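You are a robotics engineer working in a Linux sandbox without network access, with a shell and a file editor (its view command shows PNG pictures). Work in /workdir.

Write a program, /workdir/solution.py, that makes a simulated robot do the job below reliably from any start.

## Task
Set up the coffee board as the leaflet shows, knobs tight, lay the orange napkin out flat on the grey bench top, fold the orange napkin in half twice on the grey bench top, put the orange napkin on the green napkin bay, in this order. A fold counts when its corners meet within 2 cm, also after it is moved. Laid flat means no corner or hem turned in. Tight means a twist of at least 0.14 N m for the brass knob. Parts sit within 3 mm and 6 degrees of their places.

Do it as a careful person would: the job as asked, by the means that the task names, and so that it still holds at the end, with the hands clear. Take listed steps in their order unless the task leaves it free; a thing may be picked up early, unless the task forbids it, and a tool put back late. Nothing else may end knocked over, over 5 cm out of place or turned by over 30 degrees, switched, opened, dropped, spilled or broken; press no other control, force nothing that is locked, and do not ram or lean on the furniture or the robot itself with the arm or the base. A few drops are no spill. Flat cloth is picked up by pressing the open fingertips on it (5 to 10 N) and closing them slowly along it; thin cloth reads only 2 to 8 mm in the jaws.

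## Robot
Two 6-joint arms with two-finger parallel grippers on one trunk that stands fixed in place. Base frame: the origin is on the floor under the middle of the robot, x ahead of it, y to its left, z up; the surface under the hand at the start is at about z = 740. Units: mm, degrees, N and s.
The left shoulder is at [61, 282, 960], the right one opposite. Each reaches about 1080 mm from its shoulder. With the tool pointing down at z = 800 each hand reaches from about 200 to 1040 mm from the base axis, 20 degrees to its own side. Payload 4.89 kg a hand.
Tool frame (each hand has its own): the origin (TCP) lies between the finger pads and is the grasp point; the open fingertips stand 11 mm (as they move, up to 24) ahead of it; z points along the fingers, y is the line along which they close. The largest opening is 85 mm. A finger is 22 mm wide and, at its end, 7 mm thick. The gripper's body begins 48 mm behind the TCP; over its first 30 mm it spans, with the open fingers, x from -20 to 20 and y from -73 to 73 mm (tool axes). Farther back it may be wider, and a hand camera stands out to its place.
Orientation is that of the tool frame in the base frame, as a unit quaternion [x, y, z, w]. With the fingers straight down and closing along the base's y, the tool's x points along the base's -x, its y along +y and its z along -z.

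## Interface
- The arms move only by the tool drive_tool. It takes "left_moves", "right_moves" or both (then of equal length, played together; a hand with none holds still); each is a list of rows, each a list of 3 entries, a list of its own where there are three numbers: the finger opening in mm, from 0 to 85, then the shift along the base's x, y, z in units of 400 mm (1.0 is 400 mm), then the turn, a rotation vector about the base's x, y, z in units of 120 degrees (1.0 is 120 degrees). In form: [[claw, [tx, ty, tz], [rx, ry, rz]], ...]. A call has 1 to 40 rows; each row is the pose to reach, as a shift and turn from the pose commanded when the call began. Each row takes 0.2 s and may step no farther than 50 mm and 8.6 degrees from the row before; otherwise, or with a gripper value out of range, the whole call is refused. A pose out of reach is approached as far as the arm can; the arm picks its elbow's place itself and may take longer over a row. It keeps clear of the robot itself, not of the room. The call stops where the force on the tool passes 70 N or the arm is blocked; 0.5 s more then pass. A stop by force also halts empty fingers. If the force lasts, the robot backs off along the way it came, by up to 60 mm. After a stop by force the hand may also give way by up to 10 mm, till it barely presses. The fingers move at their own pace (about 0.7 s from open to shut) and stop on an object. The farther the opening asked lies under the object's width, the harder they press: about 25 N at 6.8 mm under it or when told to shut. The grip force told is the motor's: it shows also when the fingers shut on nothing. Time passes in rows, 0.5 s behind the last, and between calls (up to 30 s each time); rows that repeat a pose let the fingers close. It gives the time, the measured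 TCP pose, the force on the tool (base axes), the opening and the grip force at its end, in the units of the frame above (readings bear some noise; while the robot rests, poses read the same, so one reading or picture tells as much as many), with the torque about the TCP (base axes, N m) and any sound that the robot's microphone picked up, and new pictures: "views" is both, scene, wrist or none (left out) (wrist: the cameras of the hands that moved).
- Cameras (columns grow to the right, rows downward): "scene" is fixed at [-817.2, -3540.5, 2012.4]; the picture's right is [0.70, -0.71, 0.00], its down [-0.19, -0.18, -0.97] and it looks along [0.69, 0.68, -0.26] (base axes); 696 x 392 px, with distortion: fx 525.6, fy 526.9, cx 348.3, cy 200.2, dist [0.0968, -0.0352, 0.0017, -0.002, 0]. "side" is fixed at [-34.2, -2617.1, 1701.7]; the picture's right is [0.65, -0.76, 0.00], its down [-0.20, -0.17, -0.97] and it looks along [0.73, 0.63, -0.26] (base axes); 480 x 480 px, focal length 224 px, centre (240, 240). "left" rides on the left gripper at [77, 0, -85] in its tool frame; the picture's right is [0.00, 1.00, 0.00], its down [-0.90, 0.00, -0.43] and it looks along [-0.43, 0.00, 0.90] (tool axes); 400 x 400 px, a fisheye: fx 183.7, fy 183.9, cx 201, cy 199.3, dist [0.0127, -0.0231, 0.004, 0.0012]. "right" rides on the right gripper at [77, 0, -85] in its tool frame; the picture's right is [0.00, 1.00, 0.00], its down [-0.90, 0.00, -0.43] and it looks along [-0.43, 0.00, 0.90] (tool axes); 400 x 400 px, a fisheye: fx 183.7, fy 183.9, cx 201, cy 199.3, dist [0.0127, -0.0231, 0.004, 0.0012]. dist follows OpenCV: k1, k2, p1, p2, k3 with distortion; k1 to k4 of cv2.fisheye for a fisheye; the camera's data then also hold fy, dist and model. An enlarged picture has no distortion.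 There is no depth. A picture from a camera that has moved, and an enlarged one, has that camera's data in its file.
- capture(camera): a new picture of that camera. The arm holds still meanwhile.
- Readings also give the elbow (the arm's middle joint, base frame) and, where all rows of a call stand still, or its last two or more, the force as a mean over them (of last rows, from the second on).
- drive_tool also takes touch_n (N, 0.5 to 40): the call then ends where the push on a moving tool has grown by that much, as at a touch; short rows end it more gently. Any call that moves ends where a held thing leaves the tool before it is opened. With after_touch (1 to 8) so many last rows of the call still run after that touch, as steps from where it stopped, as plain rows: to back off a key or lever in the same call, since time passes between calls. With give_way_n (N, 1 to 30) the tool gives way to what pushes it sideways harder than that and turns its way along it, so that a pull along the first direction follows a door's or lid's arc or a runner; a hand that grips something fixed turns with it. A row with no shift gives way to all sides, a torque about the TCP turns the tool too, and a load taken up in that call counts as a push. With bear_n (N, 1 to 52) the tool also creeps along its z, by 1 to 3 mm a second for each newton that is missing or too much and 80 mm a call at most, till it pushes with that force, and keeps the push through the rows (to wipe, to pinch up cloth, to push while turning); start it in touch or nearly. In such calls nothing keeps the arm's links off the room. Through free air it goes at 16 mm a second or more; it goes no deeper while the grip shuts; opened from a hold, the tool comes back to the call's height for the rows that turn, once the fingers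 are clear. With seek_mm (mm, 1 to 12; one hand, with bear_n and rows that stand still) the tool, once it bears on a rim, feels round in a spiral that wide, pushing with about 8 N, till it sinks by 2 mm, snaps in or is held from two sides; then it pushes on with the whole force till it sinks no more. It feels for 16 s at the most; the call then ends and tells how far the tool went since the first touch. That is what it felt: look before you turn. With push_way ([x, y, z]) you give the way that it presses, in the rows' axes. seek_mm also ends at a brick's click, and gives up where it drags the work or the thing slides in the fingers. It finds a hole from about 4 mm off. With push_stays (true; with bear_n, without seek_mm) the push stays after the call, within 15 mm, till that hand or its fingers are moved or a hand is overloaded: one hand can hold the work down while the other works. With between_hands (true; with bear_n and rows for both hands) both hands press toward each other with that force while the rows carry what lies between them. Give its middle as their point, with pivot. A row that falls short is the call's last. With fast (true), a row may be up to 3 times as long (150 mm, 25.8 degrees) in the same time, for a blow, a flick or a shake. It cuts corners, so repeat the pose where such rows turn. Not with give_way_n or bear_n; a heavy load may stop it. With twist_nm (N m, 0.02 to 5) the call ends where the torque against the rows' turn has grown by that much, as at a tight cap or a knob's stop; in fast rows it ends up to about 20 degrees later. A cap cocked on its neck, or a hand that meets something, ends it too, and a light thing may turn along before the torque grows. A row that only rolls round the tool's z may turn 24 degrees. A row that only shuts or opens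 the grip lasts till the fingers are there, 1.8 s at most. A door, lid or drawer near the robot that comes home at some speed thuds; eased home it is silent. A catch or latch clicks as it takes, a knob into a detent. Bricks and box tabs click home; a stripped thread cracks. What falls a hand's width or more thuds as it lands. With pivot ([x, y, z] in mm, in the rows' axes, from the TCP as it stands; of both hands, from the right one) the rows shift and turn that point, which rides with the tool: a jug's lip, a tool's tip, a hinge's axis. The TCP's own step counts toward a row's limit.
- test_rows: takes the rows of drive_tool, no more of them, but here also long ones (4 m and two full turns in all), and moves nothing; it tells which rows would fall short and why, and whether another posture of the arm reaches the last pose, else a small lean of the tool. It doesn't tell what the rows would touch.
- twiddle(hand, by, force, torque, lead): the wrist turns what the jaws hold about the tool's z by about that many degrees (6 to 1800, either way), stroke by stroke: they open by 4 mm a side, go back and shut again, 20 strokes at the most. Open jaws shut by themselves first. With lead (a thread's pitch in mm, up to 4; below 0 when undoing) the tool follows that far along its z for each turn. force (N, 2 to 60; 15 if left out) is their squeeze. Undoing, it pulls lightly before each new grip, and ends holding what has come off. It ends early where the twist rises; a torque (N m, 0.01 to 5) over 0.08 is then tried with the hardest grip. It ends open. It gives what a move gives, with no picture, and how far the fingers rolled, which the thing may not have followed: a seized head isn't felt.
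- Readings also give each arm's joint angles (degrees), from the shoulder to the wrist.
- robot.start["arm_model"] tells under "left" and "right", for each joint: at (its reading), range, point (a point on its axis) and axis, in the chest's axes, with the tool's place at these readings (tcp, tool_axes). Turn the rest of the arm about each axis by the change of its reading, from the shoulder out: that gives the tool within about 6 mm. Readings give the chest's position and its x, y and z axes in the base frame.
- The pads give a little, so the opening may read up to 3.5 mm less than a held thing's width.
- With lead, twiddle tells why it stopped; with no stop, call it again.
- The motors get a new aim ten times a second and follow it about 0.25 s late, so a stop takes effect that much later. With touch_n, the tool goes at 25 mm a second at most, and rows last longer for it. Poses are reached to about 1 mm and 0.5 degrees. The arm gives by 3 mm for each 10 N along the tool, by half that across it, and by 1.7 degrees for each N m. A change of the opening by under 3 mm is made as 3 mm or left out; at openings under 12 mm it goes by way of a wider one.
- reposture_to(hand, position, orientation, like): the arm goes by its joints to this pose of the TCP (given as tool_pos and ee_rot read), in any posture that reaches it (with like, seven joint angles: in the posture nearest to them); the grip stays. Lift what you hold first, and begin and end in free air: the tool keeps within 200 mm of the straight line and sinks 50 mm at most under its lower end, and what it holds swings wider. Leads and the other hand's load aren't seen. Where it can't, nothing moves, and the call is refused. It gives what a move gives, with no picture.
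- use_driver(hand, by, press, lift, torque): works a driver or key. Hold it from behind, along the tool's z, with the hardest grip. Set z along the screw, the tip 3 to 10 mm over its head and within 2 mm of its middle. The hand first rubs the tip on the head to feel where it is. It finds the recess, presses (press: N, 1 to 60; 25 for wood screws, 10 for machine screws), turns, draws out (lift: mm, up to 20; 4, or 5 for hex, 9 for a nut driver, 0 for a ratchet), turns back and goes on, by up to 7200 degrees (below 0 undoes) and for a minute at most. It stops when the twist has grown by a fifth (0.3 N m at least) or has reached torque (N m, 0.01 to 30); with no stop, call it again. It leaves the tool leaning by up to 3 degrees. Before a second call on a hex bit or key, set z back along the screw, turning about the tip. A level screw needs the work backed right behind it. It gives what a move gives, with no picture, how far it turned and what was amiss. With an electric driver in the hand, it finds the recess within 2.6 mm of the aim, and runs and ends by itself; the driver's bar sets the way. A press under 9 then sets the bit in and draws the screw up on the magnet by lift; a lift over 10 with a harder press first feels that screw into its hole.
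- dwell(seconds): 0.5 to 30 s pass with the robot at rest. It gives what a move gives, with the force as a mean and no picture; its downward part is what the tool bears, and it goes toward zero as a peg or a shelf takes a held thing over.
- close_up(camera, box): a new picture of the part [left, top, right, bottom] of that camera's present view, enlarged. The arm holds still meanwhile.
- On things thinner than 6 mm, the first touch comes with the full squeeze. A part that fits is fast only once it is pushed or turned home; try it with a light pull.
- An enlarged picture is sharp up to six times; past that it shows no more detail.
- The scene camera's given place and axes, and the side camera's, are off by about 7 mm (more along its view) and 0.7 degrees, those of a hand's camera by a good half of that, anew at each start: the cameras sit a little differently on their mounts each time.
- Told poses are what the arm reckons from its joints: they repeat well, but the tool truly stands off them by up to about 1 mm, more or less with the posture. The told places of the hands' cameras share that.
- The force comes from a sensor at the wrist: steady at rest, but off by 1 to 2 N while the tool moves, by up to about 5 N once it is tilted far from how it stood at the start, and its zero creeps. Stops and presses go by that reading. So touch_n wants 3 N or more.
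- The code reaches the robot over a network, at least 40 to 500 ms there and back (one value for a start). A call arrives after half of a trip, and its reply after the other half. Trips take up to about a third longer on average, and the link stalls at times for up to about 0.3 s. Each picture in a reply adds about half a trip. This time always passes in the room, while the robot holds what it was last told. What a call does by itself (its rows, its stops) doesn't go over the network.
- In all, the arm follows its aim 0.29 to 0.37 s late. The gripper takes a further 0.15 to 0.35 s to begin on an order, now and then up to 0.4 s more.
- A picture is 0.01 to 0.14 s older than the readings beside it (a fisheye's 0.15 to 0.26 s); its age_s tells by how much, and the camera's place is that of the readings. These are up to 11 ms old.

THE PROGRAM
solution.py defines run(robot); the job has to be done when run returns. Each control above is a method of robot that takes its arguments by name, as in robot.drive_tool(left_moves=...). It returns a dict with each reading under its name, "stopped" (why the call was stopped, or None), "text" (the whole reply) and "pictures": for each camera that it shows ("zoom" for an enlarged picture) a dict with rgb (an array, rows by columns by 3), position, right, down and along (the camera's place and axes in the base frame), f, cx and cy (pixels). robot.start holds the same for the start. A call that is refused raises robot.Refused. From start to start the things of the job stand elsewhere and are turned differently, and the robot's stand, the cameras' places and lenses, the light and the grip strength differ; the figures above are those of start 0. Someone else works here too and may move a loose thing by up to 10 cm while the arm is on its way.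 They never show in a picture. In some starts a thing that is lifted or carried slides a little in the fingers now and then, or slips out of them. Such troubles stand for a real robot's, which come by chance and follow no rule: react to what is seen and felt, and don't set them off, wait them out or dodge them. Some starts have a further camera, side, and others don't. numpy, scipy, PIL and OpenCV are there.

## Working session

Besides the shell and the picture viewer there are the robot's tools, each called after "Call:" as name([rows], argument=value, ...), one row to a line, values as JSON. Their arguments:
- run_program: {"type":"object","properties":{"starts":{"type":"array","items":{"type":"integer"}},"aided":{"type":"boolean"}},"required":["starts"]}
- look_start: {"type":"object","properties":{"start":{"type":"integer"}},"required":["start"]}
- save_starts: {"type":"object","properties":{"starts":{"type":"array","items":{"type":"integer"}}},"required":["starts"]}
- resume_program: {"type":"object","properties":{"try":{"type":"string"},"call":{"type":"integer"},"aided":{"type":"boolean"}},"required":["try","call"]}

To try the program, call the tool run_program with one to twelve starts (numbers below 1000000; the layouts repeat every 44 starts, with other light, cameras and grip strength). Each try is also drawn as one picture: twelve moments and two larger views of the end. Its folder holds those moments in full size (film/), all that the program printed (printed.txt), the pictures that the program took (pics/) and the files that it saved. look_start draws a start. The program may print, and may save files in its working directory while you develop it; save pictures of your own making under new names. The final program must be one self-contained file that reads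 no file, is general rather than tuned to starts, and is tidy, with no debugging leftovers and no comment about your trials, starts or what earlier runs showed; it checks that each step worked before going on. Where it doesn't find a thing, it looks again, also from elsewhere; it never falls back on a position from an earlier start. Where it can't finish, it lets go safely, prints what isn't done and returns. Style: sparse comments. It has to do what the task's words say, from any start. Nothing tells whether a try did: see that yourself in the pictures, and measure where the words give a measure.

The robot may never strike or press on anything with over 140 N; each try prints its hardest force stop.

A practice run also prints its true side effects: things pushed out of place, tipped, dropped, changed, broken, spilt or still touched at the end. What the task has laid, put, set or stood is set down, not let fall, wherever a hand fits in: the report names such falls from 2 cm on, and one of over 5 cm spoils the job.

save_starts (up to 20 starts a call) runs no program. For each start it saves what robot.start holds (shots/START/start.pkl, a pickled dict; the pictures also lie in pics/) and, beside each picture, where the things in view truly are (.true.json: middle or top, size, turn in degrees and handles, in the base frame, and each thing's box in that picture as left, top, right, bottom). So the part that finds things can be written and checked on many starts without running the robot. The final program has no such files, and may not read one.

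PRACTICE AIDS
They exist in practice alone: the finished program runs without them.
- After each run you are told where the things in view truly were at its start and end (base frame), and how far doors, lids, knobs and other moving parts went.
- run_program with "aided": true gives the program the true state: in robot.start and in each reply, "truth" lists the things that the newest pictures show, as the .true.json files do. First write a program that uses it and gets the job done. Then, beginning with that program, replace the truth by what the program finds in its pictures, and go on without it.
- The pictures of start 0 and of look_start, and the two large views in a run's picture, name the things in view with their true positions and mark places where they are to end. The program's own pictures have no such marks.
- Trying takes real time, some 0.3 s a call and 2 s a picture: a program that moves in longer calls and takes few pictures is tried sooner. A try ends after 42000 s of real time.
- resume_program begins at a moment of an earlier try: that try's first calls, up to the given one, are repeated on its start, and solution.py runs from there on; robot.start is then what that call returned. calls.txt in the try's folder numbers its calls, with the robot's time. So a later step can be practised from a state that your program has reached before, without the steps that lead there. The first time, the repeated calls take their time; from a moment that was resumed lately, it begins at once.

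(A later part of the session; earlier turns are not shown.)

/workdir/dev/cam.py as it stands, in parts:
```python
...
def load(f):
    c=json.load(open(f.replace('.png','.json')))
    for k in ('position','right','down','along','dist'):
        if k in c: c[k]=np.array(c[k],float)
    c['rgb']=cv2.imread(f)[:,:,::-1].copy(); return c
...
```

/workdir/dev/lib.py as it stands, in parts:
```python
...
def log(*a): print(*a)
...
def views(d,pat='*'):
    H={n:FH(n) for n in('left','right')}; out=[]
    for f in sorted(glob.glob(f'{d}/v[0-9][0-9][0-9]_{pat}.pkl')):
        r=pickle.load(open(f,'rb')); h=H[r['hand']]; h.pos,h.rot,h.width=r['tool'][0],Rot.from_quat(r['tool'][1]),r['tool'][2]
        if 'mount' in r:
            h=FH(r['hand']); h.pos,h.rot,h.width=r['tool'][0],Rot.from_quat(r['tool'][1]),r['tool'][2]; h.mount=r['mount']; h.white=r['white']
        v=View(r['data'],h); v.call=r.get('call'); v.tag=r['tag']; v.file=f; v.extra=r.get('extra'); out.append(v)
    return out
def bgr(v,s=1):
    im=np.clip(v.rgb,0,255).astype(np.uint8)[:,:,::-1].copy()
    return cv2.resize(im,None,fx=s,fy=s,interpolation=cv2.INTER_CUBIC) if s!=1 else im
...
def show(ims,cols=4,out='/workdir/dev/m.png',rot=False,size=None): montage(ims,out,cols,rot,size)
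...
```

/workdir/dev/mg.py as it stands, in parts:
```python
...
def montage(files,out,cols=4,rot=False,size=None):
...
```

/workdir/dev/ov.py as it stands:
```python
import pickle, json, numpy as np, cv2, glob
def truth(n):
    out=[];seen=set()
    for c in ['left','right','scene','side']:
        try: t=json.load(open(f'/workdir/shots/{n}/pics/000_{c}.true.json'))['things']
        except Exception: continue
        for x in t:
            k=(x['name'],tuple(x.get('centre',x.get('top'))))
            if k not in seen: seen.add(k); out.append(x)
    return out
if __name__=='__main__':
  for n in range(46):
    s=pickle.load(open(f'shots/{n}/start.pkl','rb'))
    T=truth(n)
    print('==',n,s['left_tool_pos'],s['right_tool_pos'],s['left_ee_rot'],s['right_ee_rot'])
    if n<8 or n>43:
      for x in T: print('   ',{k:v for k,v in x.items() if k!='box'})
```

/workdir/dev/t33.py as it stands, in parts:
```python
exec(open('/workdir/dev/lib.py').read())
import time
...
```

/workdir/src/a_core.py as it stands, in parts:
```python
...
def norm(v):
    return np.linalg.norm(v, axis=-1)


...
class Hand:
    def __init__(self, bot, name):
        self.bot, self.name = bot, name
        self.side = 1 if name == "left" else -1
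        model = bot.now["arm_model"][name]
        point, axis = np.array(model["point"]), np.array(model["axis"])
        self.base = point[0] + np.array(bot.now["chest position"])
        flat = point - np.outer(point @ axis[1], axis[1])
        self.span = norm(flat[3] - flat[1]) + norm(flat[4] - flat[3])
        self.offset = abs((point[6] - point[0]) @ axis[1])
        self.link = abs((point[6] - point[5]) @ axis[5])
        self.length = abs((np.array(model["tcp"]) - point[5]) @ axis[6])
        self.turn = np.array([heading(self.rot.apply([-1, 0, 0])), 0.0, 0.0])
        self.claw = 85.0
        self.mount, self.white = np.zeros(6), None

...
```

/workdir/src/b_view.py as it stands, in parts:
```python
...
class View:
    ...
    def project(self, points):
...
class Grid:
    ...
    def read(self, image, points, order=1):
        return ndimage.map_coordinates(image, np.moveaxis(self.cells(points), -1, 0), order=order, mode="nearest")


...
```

```bash
cd /workdir; ls runs/066_start119 runs/066_start119/pics | head -30; grep -n -i "stop" runs/066_start119/calls.txt | cut -c1-200 | tail -30; head -5 runs/066_start119/calls.txt | cut -c1-300
```

```text
runs/066_start119:
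calls.txt
film
film.png
pics
printed.txt
solution.py

runs/066_start119/pics:
000_left.json
000_left.png
000_right.json
000_right.png
000_scene.json
000_scene.png
000_side.json
000_side.png
005_left.json
005_left.png
006_zoom.json
006_zoom.png
007_zoom.json
007_zoom.png
009_zoom.json
009_zoom.png
012_zoom.json
012_zoom.png
014_zoom.json
014_zoom.png
018_zoom.json
1 1.1 s drive_tool
2 4.5 s drive_tool
3 7.2 s drive_tool
4 7.3 s capture
5 8.1 s close_up
```

View /workdir/runs/066_start119/film.png

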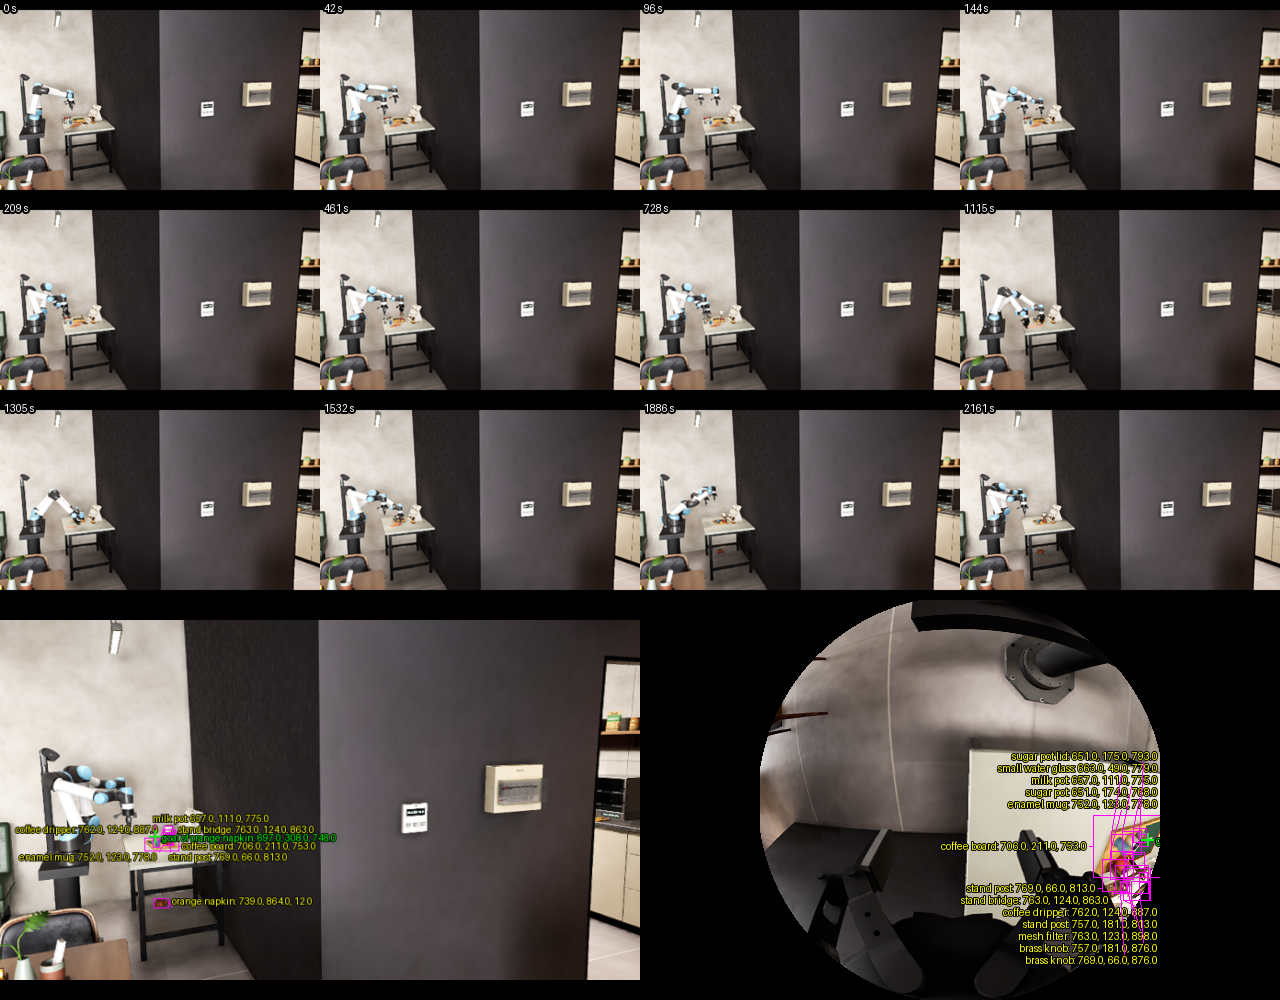

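```bash
cd /workdir && cat runs/066_start119/pics/300_zoom.json 2>/dev/null | head -c 600; ls runs/066_start119/pics/*.png | wc -l; ls runs/066_start119/pics/*.png | tail -130 | xargs -n1 basename | tr '\n' ' '; cat dev/mg.py
```

```text
202
217_zoom.png 218_zoom.png 221_zoom.png 228_zoom.png 229_right.png 237_zoom.png 244_zoom.png 245_zoom.png 246_zoom.png 260_zoom.png 261_zoom.png 264_zoom.png 270_zoom.png 271_zoom.png 272_zoom.png 281_zoom.png 282_zoom.png 284_zoom.png 291_zoom.png 292_zoom.png 301_zoom.png 302_zoom.png 304_zoom.png 310_zoom.png 311_zoom.png 320_zoom.png 321_zoom.png 323_zoom.png 329_zoom.png 330_zoom.png 340_zoom.png 341_zoom.png 343_zoom.png 350_zoom.png 352_left.png 353_zoom.png 355_zoom.png 361_zoom.png 362_zoom.png 372_zoom.png 373_zoom.png 375_zoom.png 381_zoom.png 382_zoom.png 383_zoom.png 390_zoom.png 397_zoom.png 400_zoom.png 401_zoom.png 403_zoom.png 406_zoom.png 407_right.png 409_zoom.png 410_zoom.png 422_zoom.png 423_zoom.png 430_zoom.png 431_zoom.png 443_zoom.png 444_zoom.png 450_zoom.png 451_zoom.png 457_zoom.png 458_zoom.png 465_zoom.png 466_zoom.png 473_zoom.png 474_zoom.png 480_zoom.png 481_zoom.png 492_zoom.png 493_zoom.png 500_zoom.png 501_zoom.png 512_zoom.png 513_zoom.png 519_zoom.png 520_zoom.png 522_zoom.png 523_zoom.png 531_zoom.png 532_zoom.png 544_zoom.png 545_zoom.png 555_zoom.png 556_zoom.png 563_zoom.png 564_zoom.png 576_zoom.png 577_zoom.png 587_zoom.png 588_zoom.png 599_left.png 600_zoom.png 606_zoom.png 607_zoom.png 626_zoom.png 636_zoom.png 643_zoom.png 644_zoom.png 646_zoom.png 647_zoom.png 649_zoom.png 650_zoom.png 652_zoom.png 653_zoom.png 664_zoom.png 665_zoom.png 667_zoom.png 668_zoom.png 670_zoom.png 671_zoom.png 673_zoom.png 674_zoom.png 688_zoom.png 689_zoom.png 702_zoom.png 703_zoom.png 705_zoom.png 706_zoom.png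 708_zoom.png 709_zoom.png 711_zoom.png 712_zoom.png 714_zoom.png 715_zoom.png 717_zoom.png 718_zoom.png 730_zoom.png 731_zoom.png import sys, cv2, numpy as np
def montage(files,out,cols=4,rot=False,size=None):
    ims=[cv2.imread(f) if isinstance(f,str) else f for f in files]
    if rot: ims=[i[::-1,::-1] for i in ims]
    if size: ims=[cv2.resize(i,(size,int(size*i.shape[0]/i.shape[1])),interpolation=cv2.INTER_AREA if size<i.shape[1] else cv2.INTER_CUBIC) for i in ims]
    H=max(i.shape[0] for i in ims);W=max(i.shape[1] for i in ims)
    cols=min(cols,len(ims));rows=(len(ims)+cols-1)//cols
    M=np.zeros((rows*H,cols*W,3),np.uint8)
    for k,i in enumerate(ims): M[k//cols*H:k//cols*H+i.shape[0],k%cols*W:k%cols*W+i.shape[1]]=i
    cv2.imwrite(out,M)
if __name__=='__main__':
    import argparse
    a=argparse.ArgumentParser();a.add_argument('f',nargs='+');a.add_argument('-c',type=int,default=4);a.add_argument('-r',action='store_true');a.add_argument('-s',type=int);a.add_argument('-o',default='/workdir/dev/m.png')
    a=a.parse_args();montage(a.f,a.o,a.c,a.r,a.s)
```

```bash
cd /workdir && cat > dev/pv.py <<'E'
# usage: pv.py run from to [step] : montage of the program's pictures with call numbers
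import sys,glob,cv2,json,os
sys.path.append('/workdir/dev')
from mg import montage
d,a,b=sys.argv[1],int(sys.argv[2]),int(sys.argv[3]); st=int(sys.argv[4]) if len(sys.argv)>4 else 1; sz=int(sys.argv[5]) if len(sys.argv)>5 else 260
fs=sorted([f for f in glob.glob(d+'/pics/*.png') if a<=int(os.path.basename(f).split('_')[0])<=b],key=lambda f:int(os.path.basename(f).split('_')[0]))[::st]
ims=[]
for f in fs:
    im=cv2.resize(cv2.imread(f)[::-1,::-1],(sz,sz),interpolation=cv2.INTER_AREA).copy()
    j=json.load(open(f[:-3]+'json')); p=[int(x) for x in j.get('position',[0,0,0])]
    cv2.putText(im,os.path.basename(f)[:4]+str(p),(2,12),0,0.42,(255,0,0),1); ims.append(im)
montage(ims,'/workdir/dev/m.png',max(1,1560//sz))
E
python3 dev/pv.py runs/066_start119 555 690; sed -n '586,665p' runs/066_start119/calls.txt | tr '\n' ';' | sed 's/drive_tool/d/g'
```

```text
586 1442.4 s d;587 1444.0 s d;588 1445.8 s d;589 1450.4 s d;590 1450.5 s close_up;591 1450.7 s close_up;592 1452.8 s d;593 1452.9 s close_up;594 1453.1 s close_up;595 1455.5 s d;596 1455.6 s close_up;597 1455.8 s close_up;598 1459.0 s d;599 1459.1 s close_up;600 1459.3 s close_up;601 1464.6 s d;602 1468.2 s d;603 1469.8 s d;604 1480.6 s d;605 1482.0 s d;606 1483.6 s d;607 1485.4 s d;608 1487.0 s d;609 1489.8 s d;610 1494.1 s d;611 1494.2 s close_up;612 1494.4 s close_up;613 1496.5 s d;614 1496.6 s close_up;615 1496.8 s close_up;616 1499.2 s d;617 1499.3 s close_up;618 1499.5 s close_up;619 1502.7 s d;620 1502.8 s close_up;621 1503.0 s close_up;622 1506.1 s d;623 1508.4 s d;624 1514.0 s d;625 1515.4 s d;626 1517.0 s d;627 1518.8 s d;628 1520.6 s d;629 1522.7 s d;630 1525.3 s d;631 1532.3 s d;632 1534.1 s d;633 1537.4 s d;634 1537.5 s close_up;635 1537.7 s close_up;636 1541.2 s d;637 1545.0 s d;638 1546.9 s d;639 1550.5 s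 d;640 1551.5 s d;641 1552.5 s d;642 1553.5 s d;643 1554.5 s d;644 1556.0 s d;645 1557.8 s d;646 1559.3 s d;647 1566.1 s d;648 1566.2 s close_up;649 1566.4 s close_up;650 1568.5 s d;651 1568.6 s close_up;652 1568.8 s close_up;653 1571.4 s d;654 1571.5 s close_up;655 1571.7 s close_up;656 1574.9 s d;657 1575.0 s close_up;658 1575.3 s close_up;659 1579.5 s d;660 1579.6 s close_up;661 1579.8 s close_up;662 1583.0 s d;663 1583.1 s close_up;664 1583.3 s close_up;665 1586.2 s d;
```

View /workdir/dev/m.png

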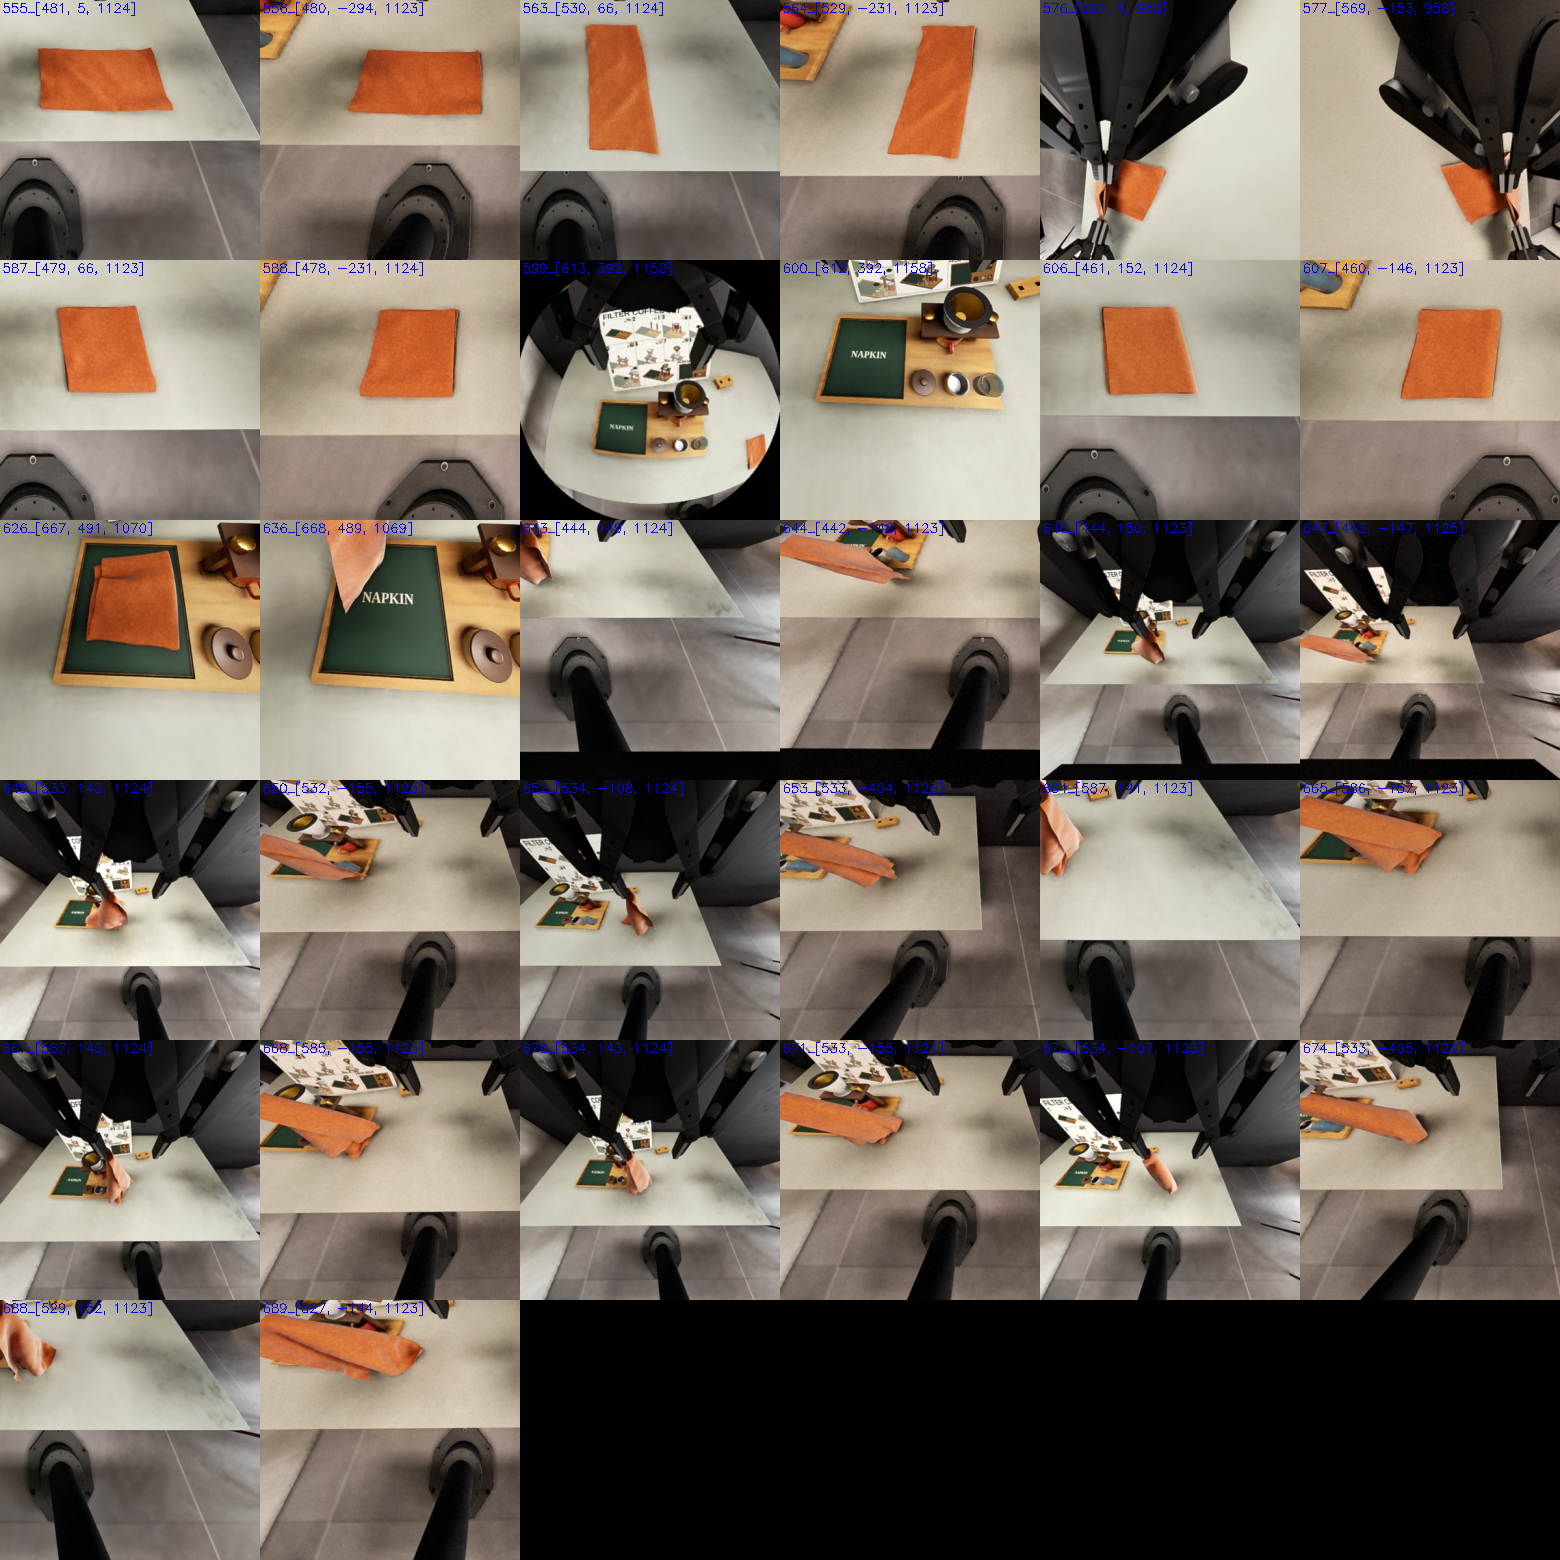

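```bash
cd /workdir && python3 - <<'E'
import glob,os,cv2,sys
sys.path.append('dev')
from mg import montage
import json,numpy as np
ims=[]
for s in (113,120,121,114,116,117,118,122,124):
    fs=sorted(glob.glob(f'runs/066_start{s}/pics/*zoom.png'),key=lambda f:int(os.path.basename(f).split('_')[0]))
    bay=[f for f in fs if abs(json.load(open(f[:-3]+'json'))['position'][2]-1070)<8 and int(os.path.basename(f).split('_')[0])>400]
    print(s,[os.path.basename(f) for f in bay])
    for f in bay[-2:] if s in (113,120,121) else bay[-1:]:
        im=cv2.imread(f)[::-1,::-1].copy(); cv2.putText(im,f'{s} '+os.path.basename(f)[:4],(2,20),0,0.7,(255,0,0),2); ims.append(im)
print(ims[0].shape)
montage(ims,'dev/m.png',4,size=400)
E
sed -n 1,80p dev/naph.py
```

```text
113 ['833_zoom.png', '844_zoom.png']
120 ['679_zoom.png', '689_zoom.png']
121 ['540_zoom.png', '550_zoom.png']
114 ['883_zoom.png', '893_zoom.png']
116 ['624_zoom.png', '634_zoom.png']
117 ['643_zoom.png', '653_zoom.png']
118 ['530_zoom.png', '540_zoom.png']
122 ['690_zoom.png', '701_zoom.png']
124 ['660_zoom.png', '873_zoom.png', '883_zoom.png']
(400, 400, 3)
# ---- napkin dev helpers
_S=[0]
def _nap(scene):
    t=true(scene.bot,'orange napkin')
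    return (np.array(t[0]['own_corners'],float),t[0]) if t else (None,None)
def _fmt(A): return str(np.round(A).astype(int).tolist()).replace(' ','')
def sketch(scene,sheet,tag,marks=()):
    C,t=_nap(scene); v=sheet.views[-1]; r=max(110,sheet.size.max()/2+50) if tag!='far' else 200; g=Grid.around(sheet.place.pos,r,r/150)
    im=v.sample(v.project(g.points(sheet.level)))[:301,:301][::-1,::-1,::-1].astype(np.uint8).copy()
    px=lambda p:tuple(int(x) for x in 300-g.cells(p)[::-1])
    for p in sheet.outline[::3]: cv2.circle(im,px(p),0,(0,255,255),-1)
    for k,a in zip(*sheet.tips()): cv2.putText(im,str(int(a)),px(sheet.outline[k]),0,.4,(0,0,0))
    for p in marks: cv2.circle(im,px(p),5,(0,255,0),2)
    txt=f'{tag} sh {sheet.share:.2f} size {_fmt(sheet.size)} yaw {sheet.place.yaw:.0f} at {_fmt(sheet.place.pos[:2])} sq {_fmt(sheet.squareness())}'
    if C is not None:
        for i,p in enumerate(C):
            q=px(v.lift(v.project(p),sheet.level)); cv2.circle(im,q,2,(255,0,0),-1); cv2.putText(im,f'{i}:{int(p[2]-740)}',(q[0]-8,q[1]+13),0,.4,(255,0,0))
        txt+=f" | open {t['lies_open']} "+_state(C,t)
    _S[0]+=1
    if tag not in('round','far'): log(f's{_S[0]} t{int(scene.bot.now["time"])} c{_N[0]}',txt)
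    cv2.putText(im,f"{_S[0]} {tag} {t['lies_open'] if t else round(sheet.share,2)}",(2,16),0,.55,(0,0,0),2); cv2.imwrite(f's{_S[0]:02d}_{tag.split()[0]}.png',im)
    if tag not in('round','lined'):
        for w in sheet.views: keep('sheet_'+tag.split()[0],w,C)
def _state(C,t):
    d=norm(C[:,None]-C)
    if d.max()<70: return f'SPREAD {d.max():.0f} xy {norm((C[:,None]-C)[...,:2]).max():.0f} '+_fmt(C-at(C.mean(0),740))+_fmt(C.mean(0)[:2])+f" top {t['top_z']-740:.0f}"
    s=norm(C-np.roll(C,-1,0))
    for k in (0,1):
        if max(s[k],s[k+2])<70: return 'PAIRS '+' '.join(_fmt((lambda a,b:a-b if a[2]>b[2] else b-a)(C[i],C[(i+1)%4]))+f'={s[i]:.0f}' for i in sorted((k,k+2),key=lambda i:-C[i,1]))+f" top {t['top_z']-740:.0f}"
    return f'sides {_fmt(s)} diag {d[0,2]:.0f} {d[1,3]:.0f} z {_fmt(C[:,2]-740)}'
def held(scene,tag):
    C,t=_nap(scene)
    if C is None: return
    hs=[h for h in scene.bot.hands if h.claw==0 and h.width>.7]
    rel=[_fmt(frame(*h.turn[:2]).inv().apply(C[norm(C-h.pos).argmin()]-h.pos)-tip(0)*UP)+f'#{norm(C-h.pos).argmin()}' for h in hs]
    log('  ',tag,f'c{_N[0]}',*rel,[h.width for h in hs],_state(C,t))
def judge(scene,tag,corners):
    C,t=_nap(scene)
    if C is not None: log('  ',tag,'x',_fmt(corners[:,0]-scene.front-4),'true-est',*[_fmt(C[norm(C-c)<max(25,norm(C-c).min()+.1)]-c) for c in corners])
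class Capped(Exception): pass
_CAP=[1e9]; _trace0=trace
def trace(bot,name,args,reply):
    _trace0(bot,name,args,reply)
    if bot.now['time']>_CAP[0]: log('CAPPED'); raise Capped()
def board_done(sc):
    b=sc.bot; log('BOARD DONE',b.now['time'],f'c{_N[0]}'); _CAP[0]=b.now['time']+_NAPCAP
    log('STATE',repr(dict(things=[(t.kind.name,t.place.pos.round(2).tolist(),round(float(t.place.yaw),2)) for t in sc.things],fronts=[float(sc.front)],hands=[(h.mount.round(3).tolist(),h.white.tolist()) for h in b.hands])))
_NAPCAP=1500
def corner_views(scene,sheet,bearing=135):
    h=scene.bot.left; out=way(bearing+sheet.place.yaw); c=at(sheet.outline[(sheet.outline@out).argmax()]-12*out,sheet.level+2)
    for tag,by in (('out',0),('a',-40),('b',40))[:3 if bearing==135 else 1]:
        travel(scene,h,at(c+45*way(bearing+by),sheet.level+50),(bearing+by-180,0),85); v=close_up(h,ring(c,42)); keep('corner_'+tag,v,_nap(scene)[0])
```

View /workdir/dev/m.png

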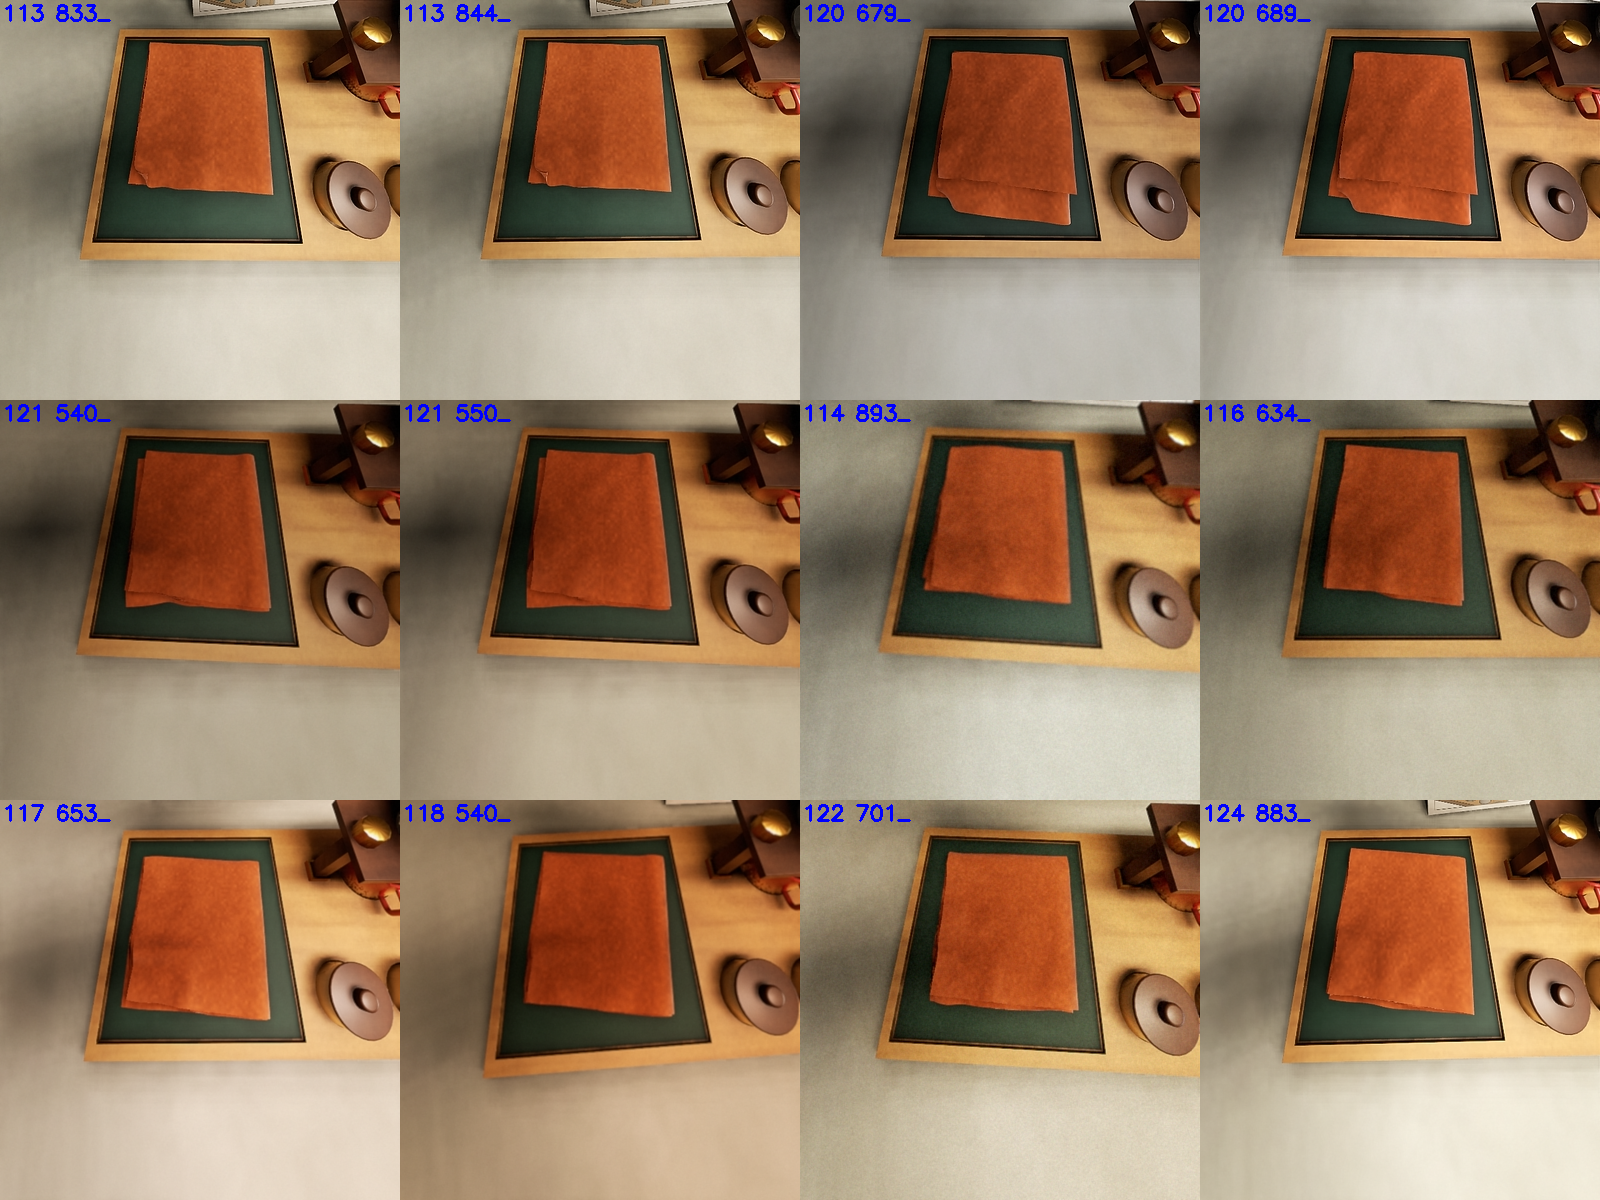

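```bash
cd /workdir && cat dev/lib.py | head -60; ls runs/06[34]*/v*corner_out.pkl | wc -l; python3 - <<'E'
exec(open('/workdir/dev/lib.py').read())
import glob,pickle
ims=[]
for f in sorted(glob.glob('/workdir/runs/06[34]*/v*corner_out.pkl')):
    d=pickle.load(open(f,'rb')); C=d['extra']
    im=np.asarray(d['data']['rgb'])[::-1,::-1,::-1].astype(np.uint8).copy()
    sp=norm(C[:,None]-C).max() if C is not None else -1
    cv2.putText(im,f.split('/')[-2][4:]+' '+f.split('/')[-1][:4]+f' {sp:.0f}',(2,20),0,.7,(255,0,0),2); ims.append(im)
import sys; sys.path.append('/workdir/dev')
from mg import montage
montage(ims,'/workdir/dev/m.png',6,size=300)
E
```

```text
import sys,glob,pickle,json,os
exec(''.join(open(f).read() for f in sorted(glob.glob('/workdir/src/*.py'))))
def trace(*a): pass
def keep(*a): pass
def versus(*a): return ''
def log(*a): print(*a)
np.set_printoptions(precision=2,suppress=True,linewidth=200)
class FH:
    def __init__(s,name): s.name=name; s.white=None; s.mount=np.zeros(6); s.side=1 if name=='left' else -1
def views(d,pat='*'):
    H={n:FH(n) for n in('left','right')}; out=[]
    for f in sorted(glob.glob(f'{d}/v[0-9][0-9][0-9]_{pat}.pkl')):
        r=pickle.load(open(f,'rb')); h=H[r['hand']]; h.pos,h.rot,h.width=r['tool'][0],Rot.from_quat(r['tool'][1]),r['tool'][2]
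        if 'mount' in r:
            h=FH(r['hand']); h.pos,h.rot,h.width=r['tool'][0],Rot.from_quat(r['tool'][1]),r['tool'][2]; h.mount=r['mount']; h.white=r['white']
        v=View(r['data'],h); v.call=r.get('call'); v.tag=r['tag']; v.file=f; v.extra=r.get('extra'); out.append(v)
    return out
def bgr(v,s=1):
    im=np.clip(v.rgb,0,255).astype(np.uint8)[:,:,::-1].copy()
    return cv2.resize(im,None,fx=s,fy=s,interpolation=cv2.INTER_CUBIC) if s!=1 else im
sys.path.insert(0,'/workdir/dev')
from mg import montage
def show(ims,cols=4,out='/workdir/dev/m.png',rot=False,size=None): montage(ims,out,cols,rot,size)
def draw(v,items,s=2,text=None):
    im=bgr(v,s)
    for model,place in items:
        pairs=place.world(outline(model,place,v)); 
        if not len(pairs): continue
        px=v.project(pairs[:,0]); _,_,w,near=match(v,pairs,0.6)
        for p,ok in zip(px,(w>.3)&near):
            cv2.circle(im,tuple(np.round(((p+.5)*s-.5)*8).astype(int)),int(9+2*s),(0,255,0) if ok else (255,0,255),-1,cv2.LINE_AA,3)
    if text: cv2.putText(im,text,(3,18),0,.55,(255,255,255),3); cv2.putText(im,text,(3,18),0,.55,(0,0,0),1)
    return im
def measure(build,g0,items,slack,reaches=(1.5,1,.7,.5,.5),mount=False,gs=2.0):
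    """joint fit of shape parameters; items: list of [place, views]"""
    keys=list(g0); g=np.array([g0[k] for k in keys],float); free=np.flatnonzero(slack)
    for reach in reaches:
        hands=list({id(v.hand):v.hand for _,vs in items for v in vs}.values()) if mount else []
        n=len(g)+len(items)*len(free)+6*len(hands)
        H=np.zeros((n,n)); b=np.zeros(n); rows=[]
        M=build(**dict(zip(keys,g))); Ms=[build(**dict(zip(keys,g+1e-3*np.eye(len(g))[k]))) for k in range(len(g))]
        for i,(pl,vs) in enumerate(items):
            for v in vs:
                v.mounted(v.hand.mount); e=outline(M,pl,v); q,a,w,_=match(v,pl.world(e),reach)
                f=lambda pl,e:((v.project(pl.world(e[:,0]))-q)*a).sum(1)
                r=f(pl,e); J=np.zeros((len(r),n))
                for k,m in enumerate(Ms):
                    e2=outline(m,pl,v)
                    if len(e2)==len(e): J[:,k]=(f(pl,e2)-r)/1e-3
                for j,k in enumerate(free):
                    d=np.eye(6)[k]*.01; J[:,len(g)+i*len(free)+j]=(f(Place(pl.pos+d[:3],Rot.from_rotvec(d[3:],degrees=True)*pl.rot),e)-r)/.01
                if mount:
                    o=len(g)+len(items)*len(free)+6*[id(h) for h in hands].index(id(v.hand))
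                    for k in range(6): v.mounted(v.hand.mount+np.eye(6)[k]*.01); J[:,o+k]=(f(pl,e)-r)/.01
                    v.mounted(v.hand.mount)
                rows.append((J,r,w,np.full(len(r),max(.5,.3*reach*v.focal[0]/norm(pl.pos-v.eye)))))
        J,r,w,wd=[np.concatenate(x) for x in zip(*rows)]; st=np.zeros(n)
        pri=np.r_[np.full(len(g),gs),np.tile(np.array(slack)[free],len(items)),np.tile([3,3,3,.5,.5,.5],len(hands))]**-2.0
        for _ in range(6):
            W=w/(1+((r+J@st)/wd)**2)/(4*wd**2); st=-np.linalg.solve(J.T@(J*W[:,None])+np.diag(pri),J.T@(W*r))
23
```

View /workdir/dev/m.png

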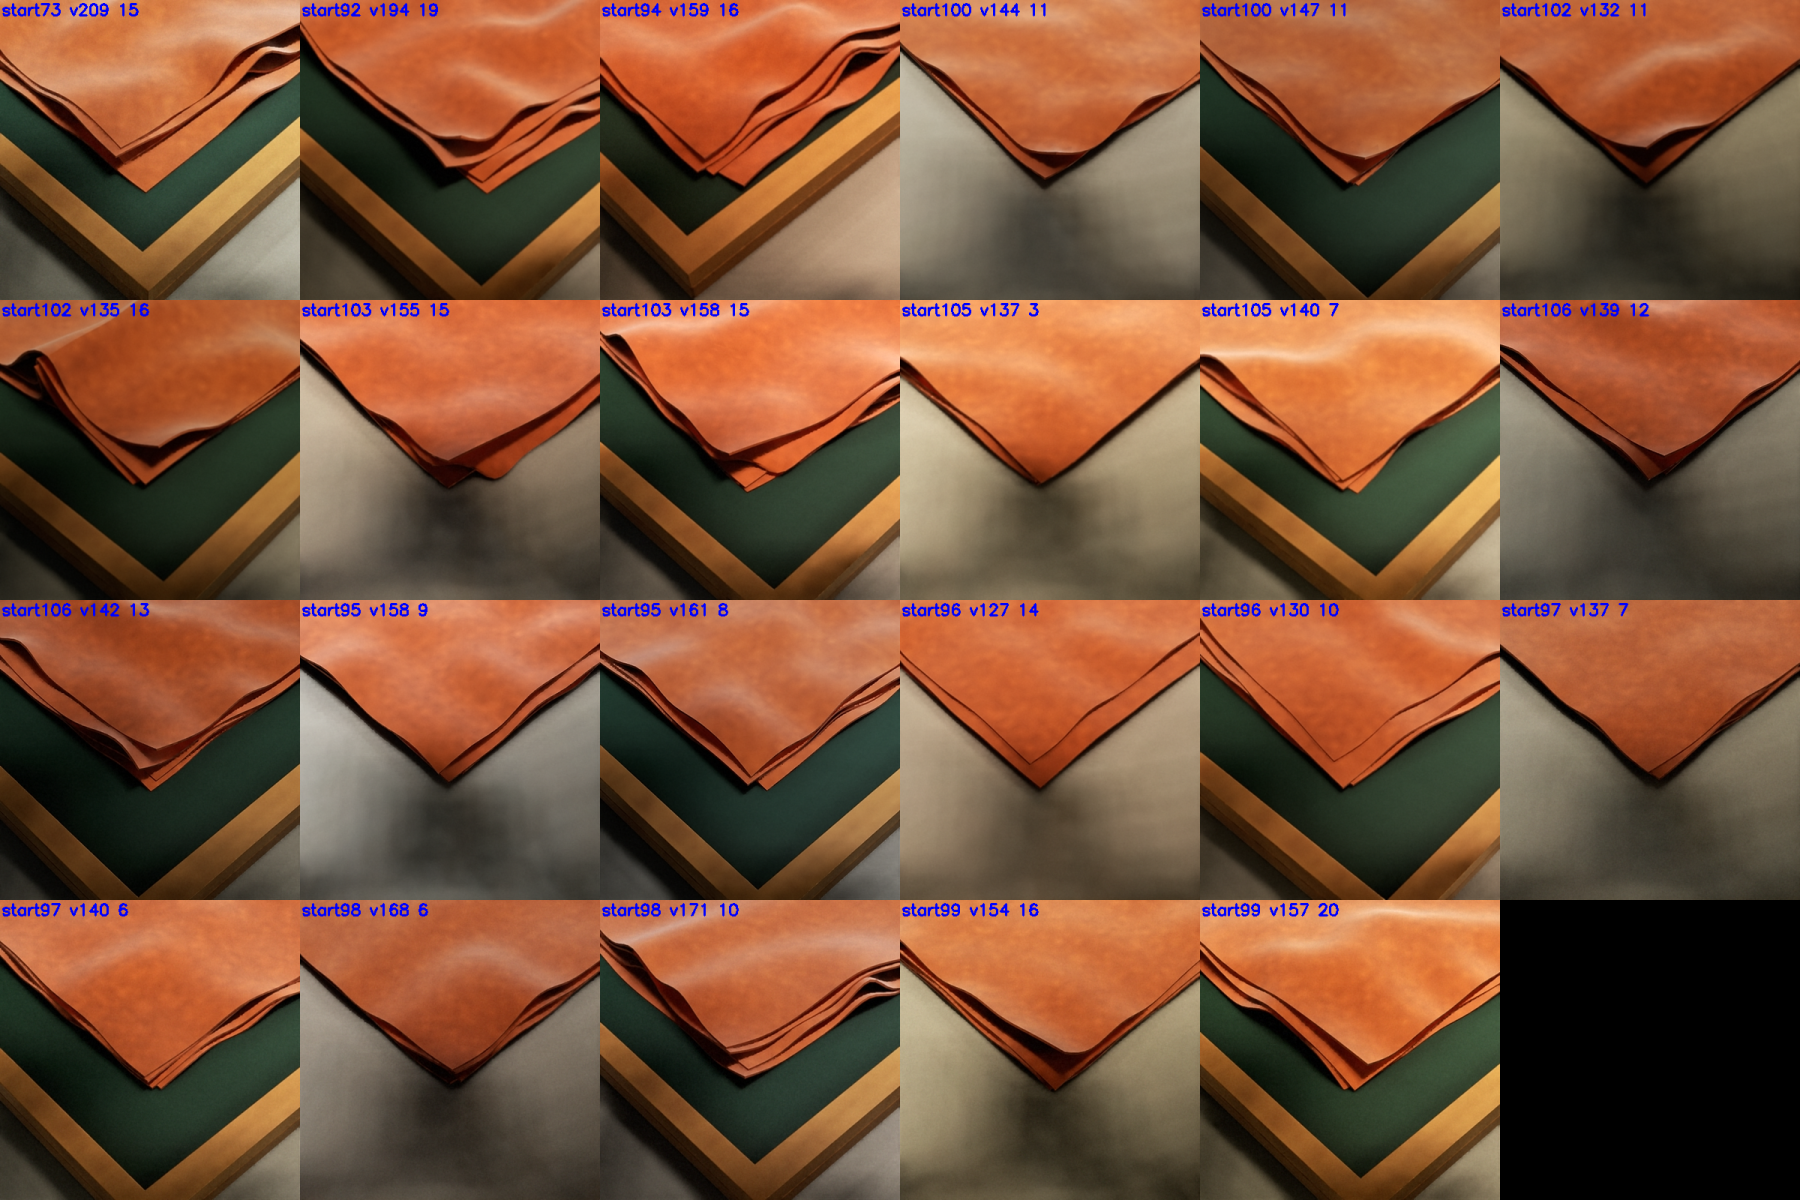

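```bash
cd /workdir && cat > dev/t34.py <<'E'
exec(open('/workdir/dev/lib.py').read())
def layers(v):
    rgb=v.rgb
    colour=np.log((rgb/v.hand.white+.04)/1.04); tones=np.stack([colour.mean(-1),colour[...,0]-colour[...,1],colour[...,2]-colour[...,1]],-1)
    red=np.log(rgb[...,0]+10)
    ridge=ndimage.gaussian_laplace(red,1.3)*1.3**2
    return tones,ridge
ims=[]
for d in sorted(glob.glob('/workdir/runs/06[34]*')):
    for v in views(d,'corner_out'):
        C=v.extra; tones,ridge=layers(v)
        im=np.clip(ridge*3000,0,255).astype(np.uint8); im=cv2.cvtColor(im,cv2.COLOR_GRAY2BGR)
        im=np.maximum(im,bgr(v)//2)
        for p,c in zip(v.project(C),C): cv2.circle(im,tuple(p.round().astype(int)),4,(0,255,0),1)
        im=im[::-1,::-1].copy(); cv2.putText(im,d[-3:]+f' {norm(C[:,None]-C).max():.0f} '+str((C[:,2]-C[:,2].min()).astype(int)),(2,20),0,.7,(255,255,0),2); ims.append(im[:300])
show(ims,5,size=360)
E
python3 dev/t34.py
```

```text
(no output)
```

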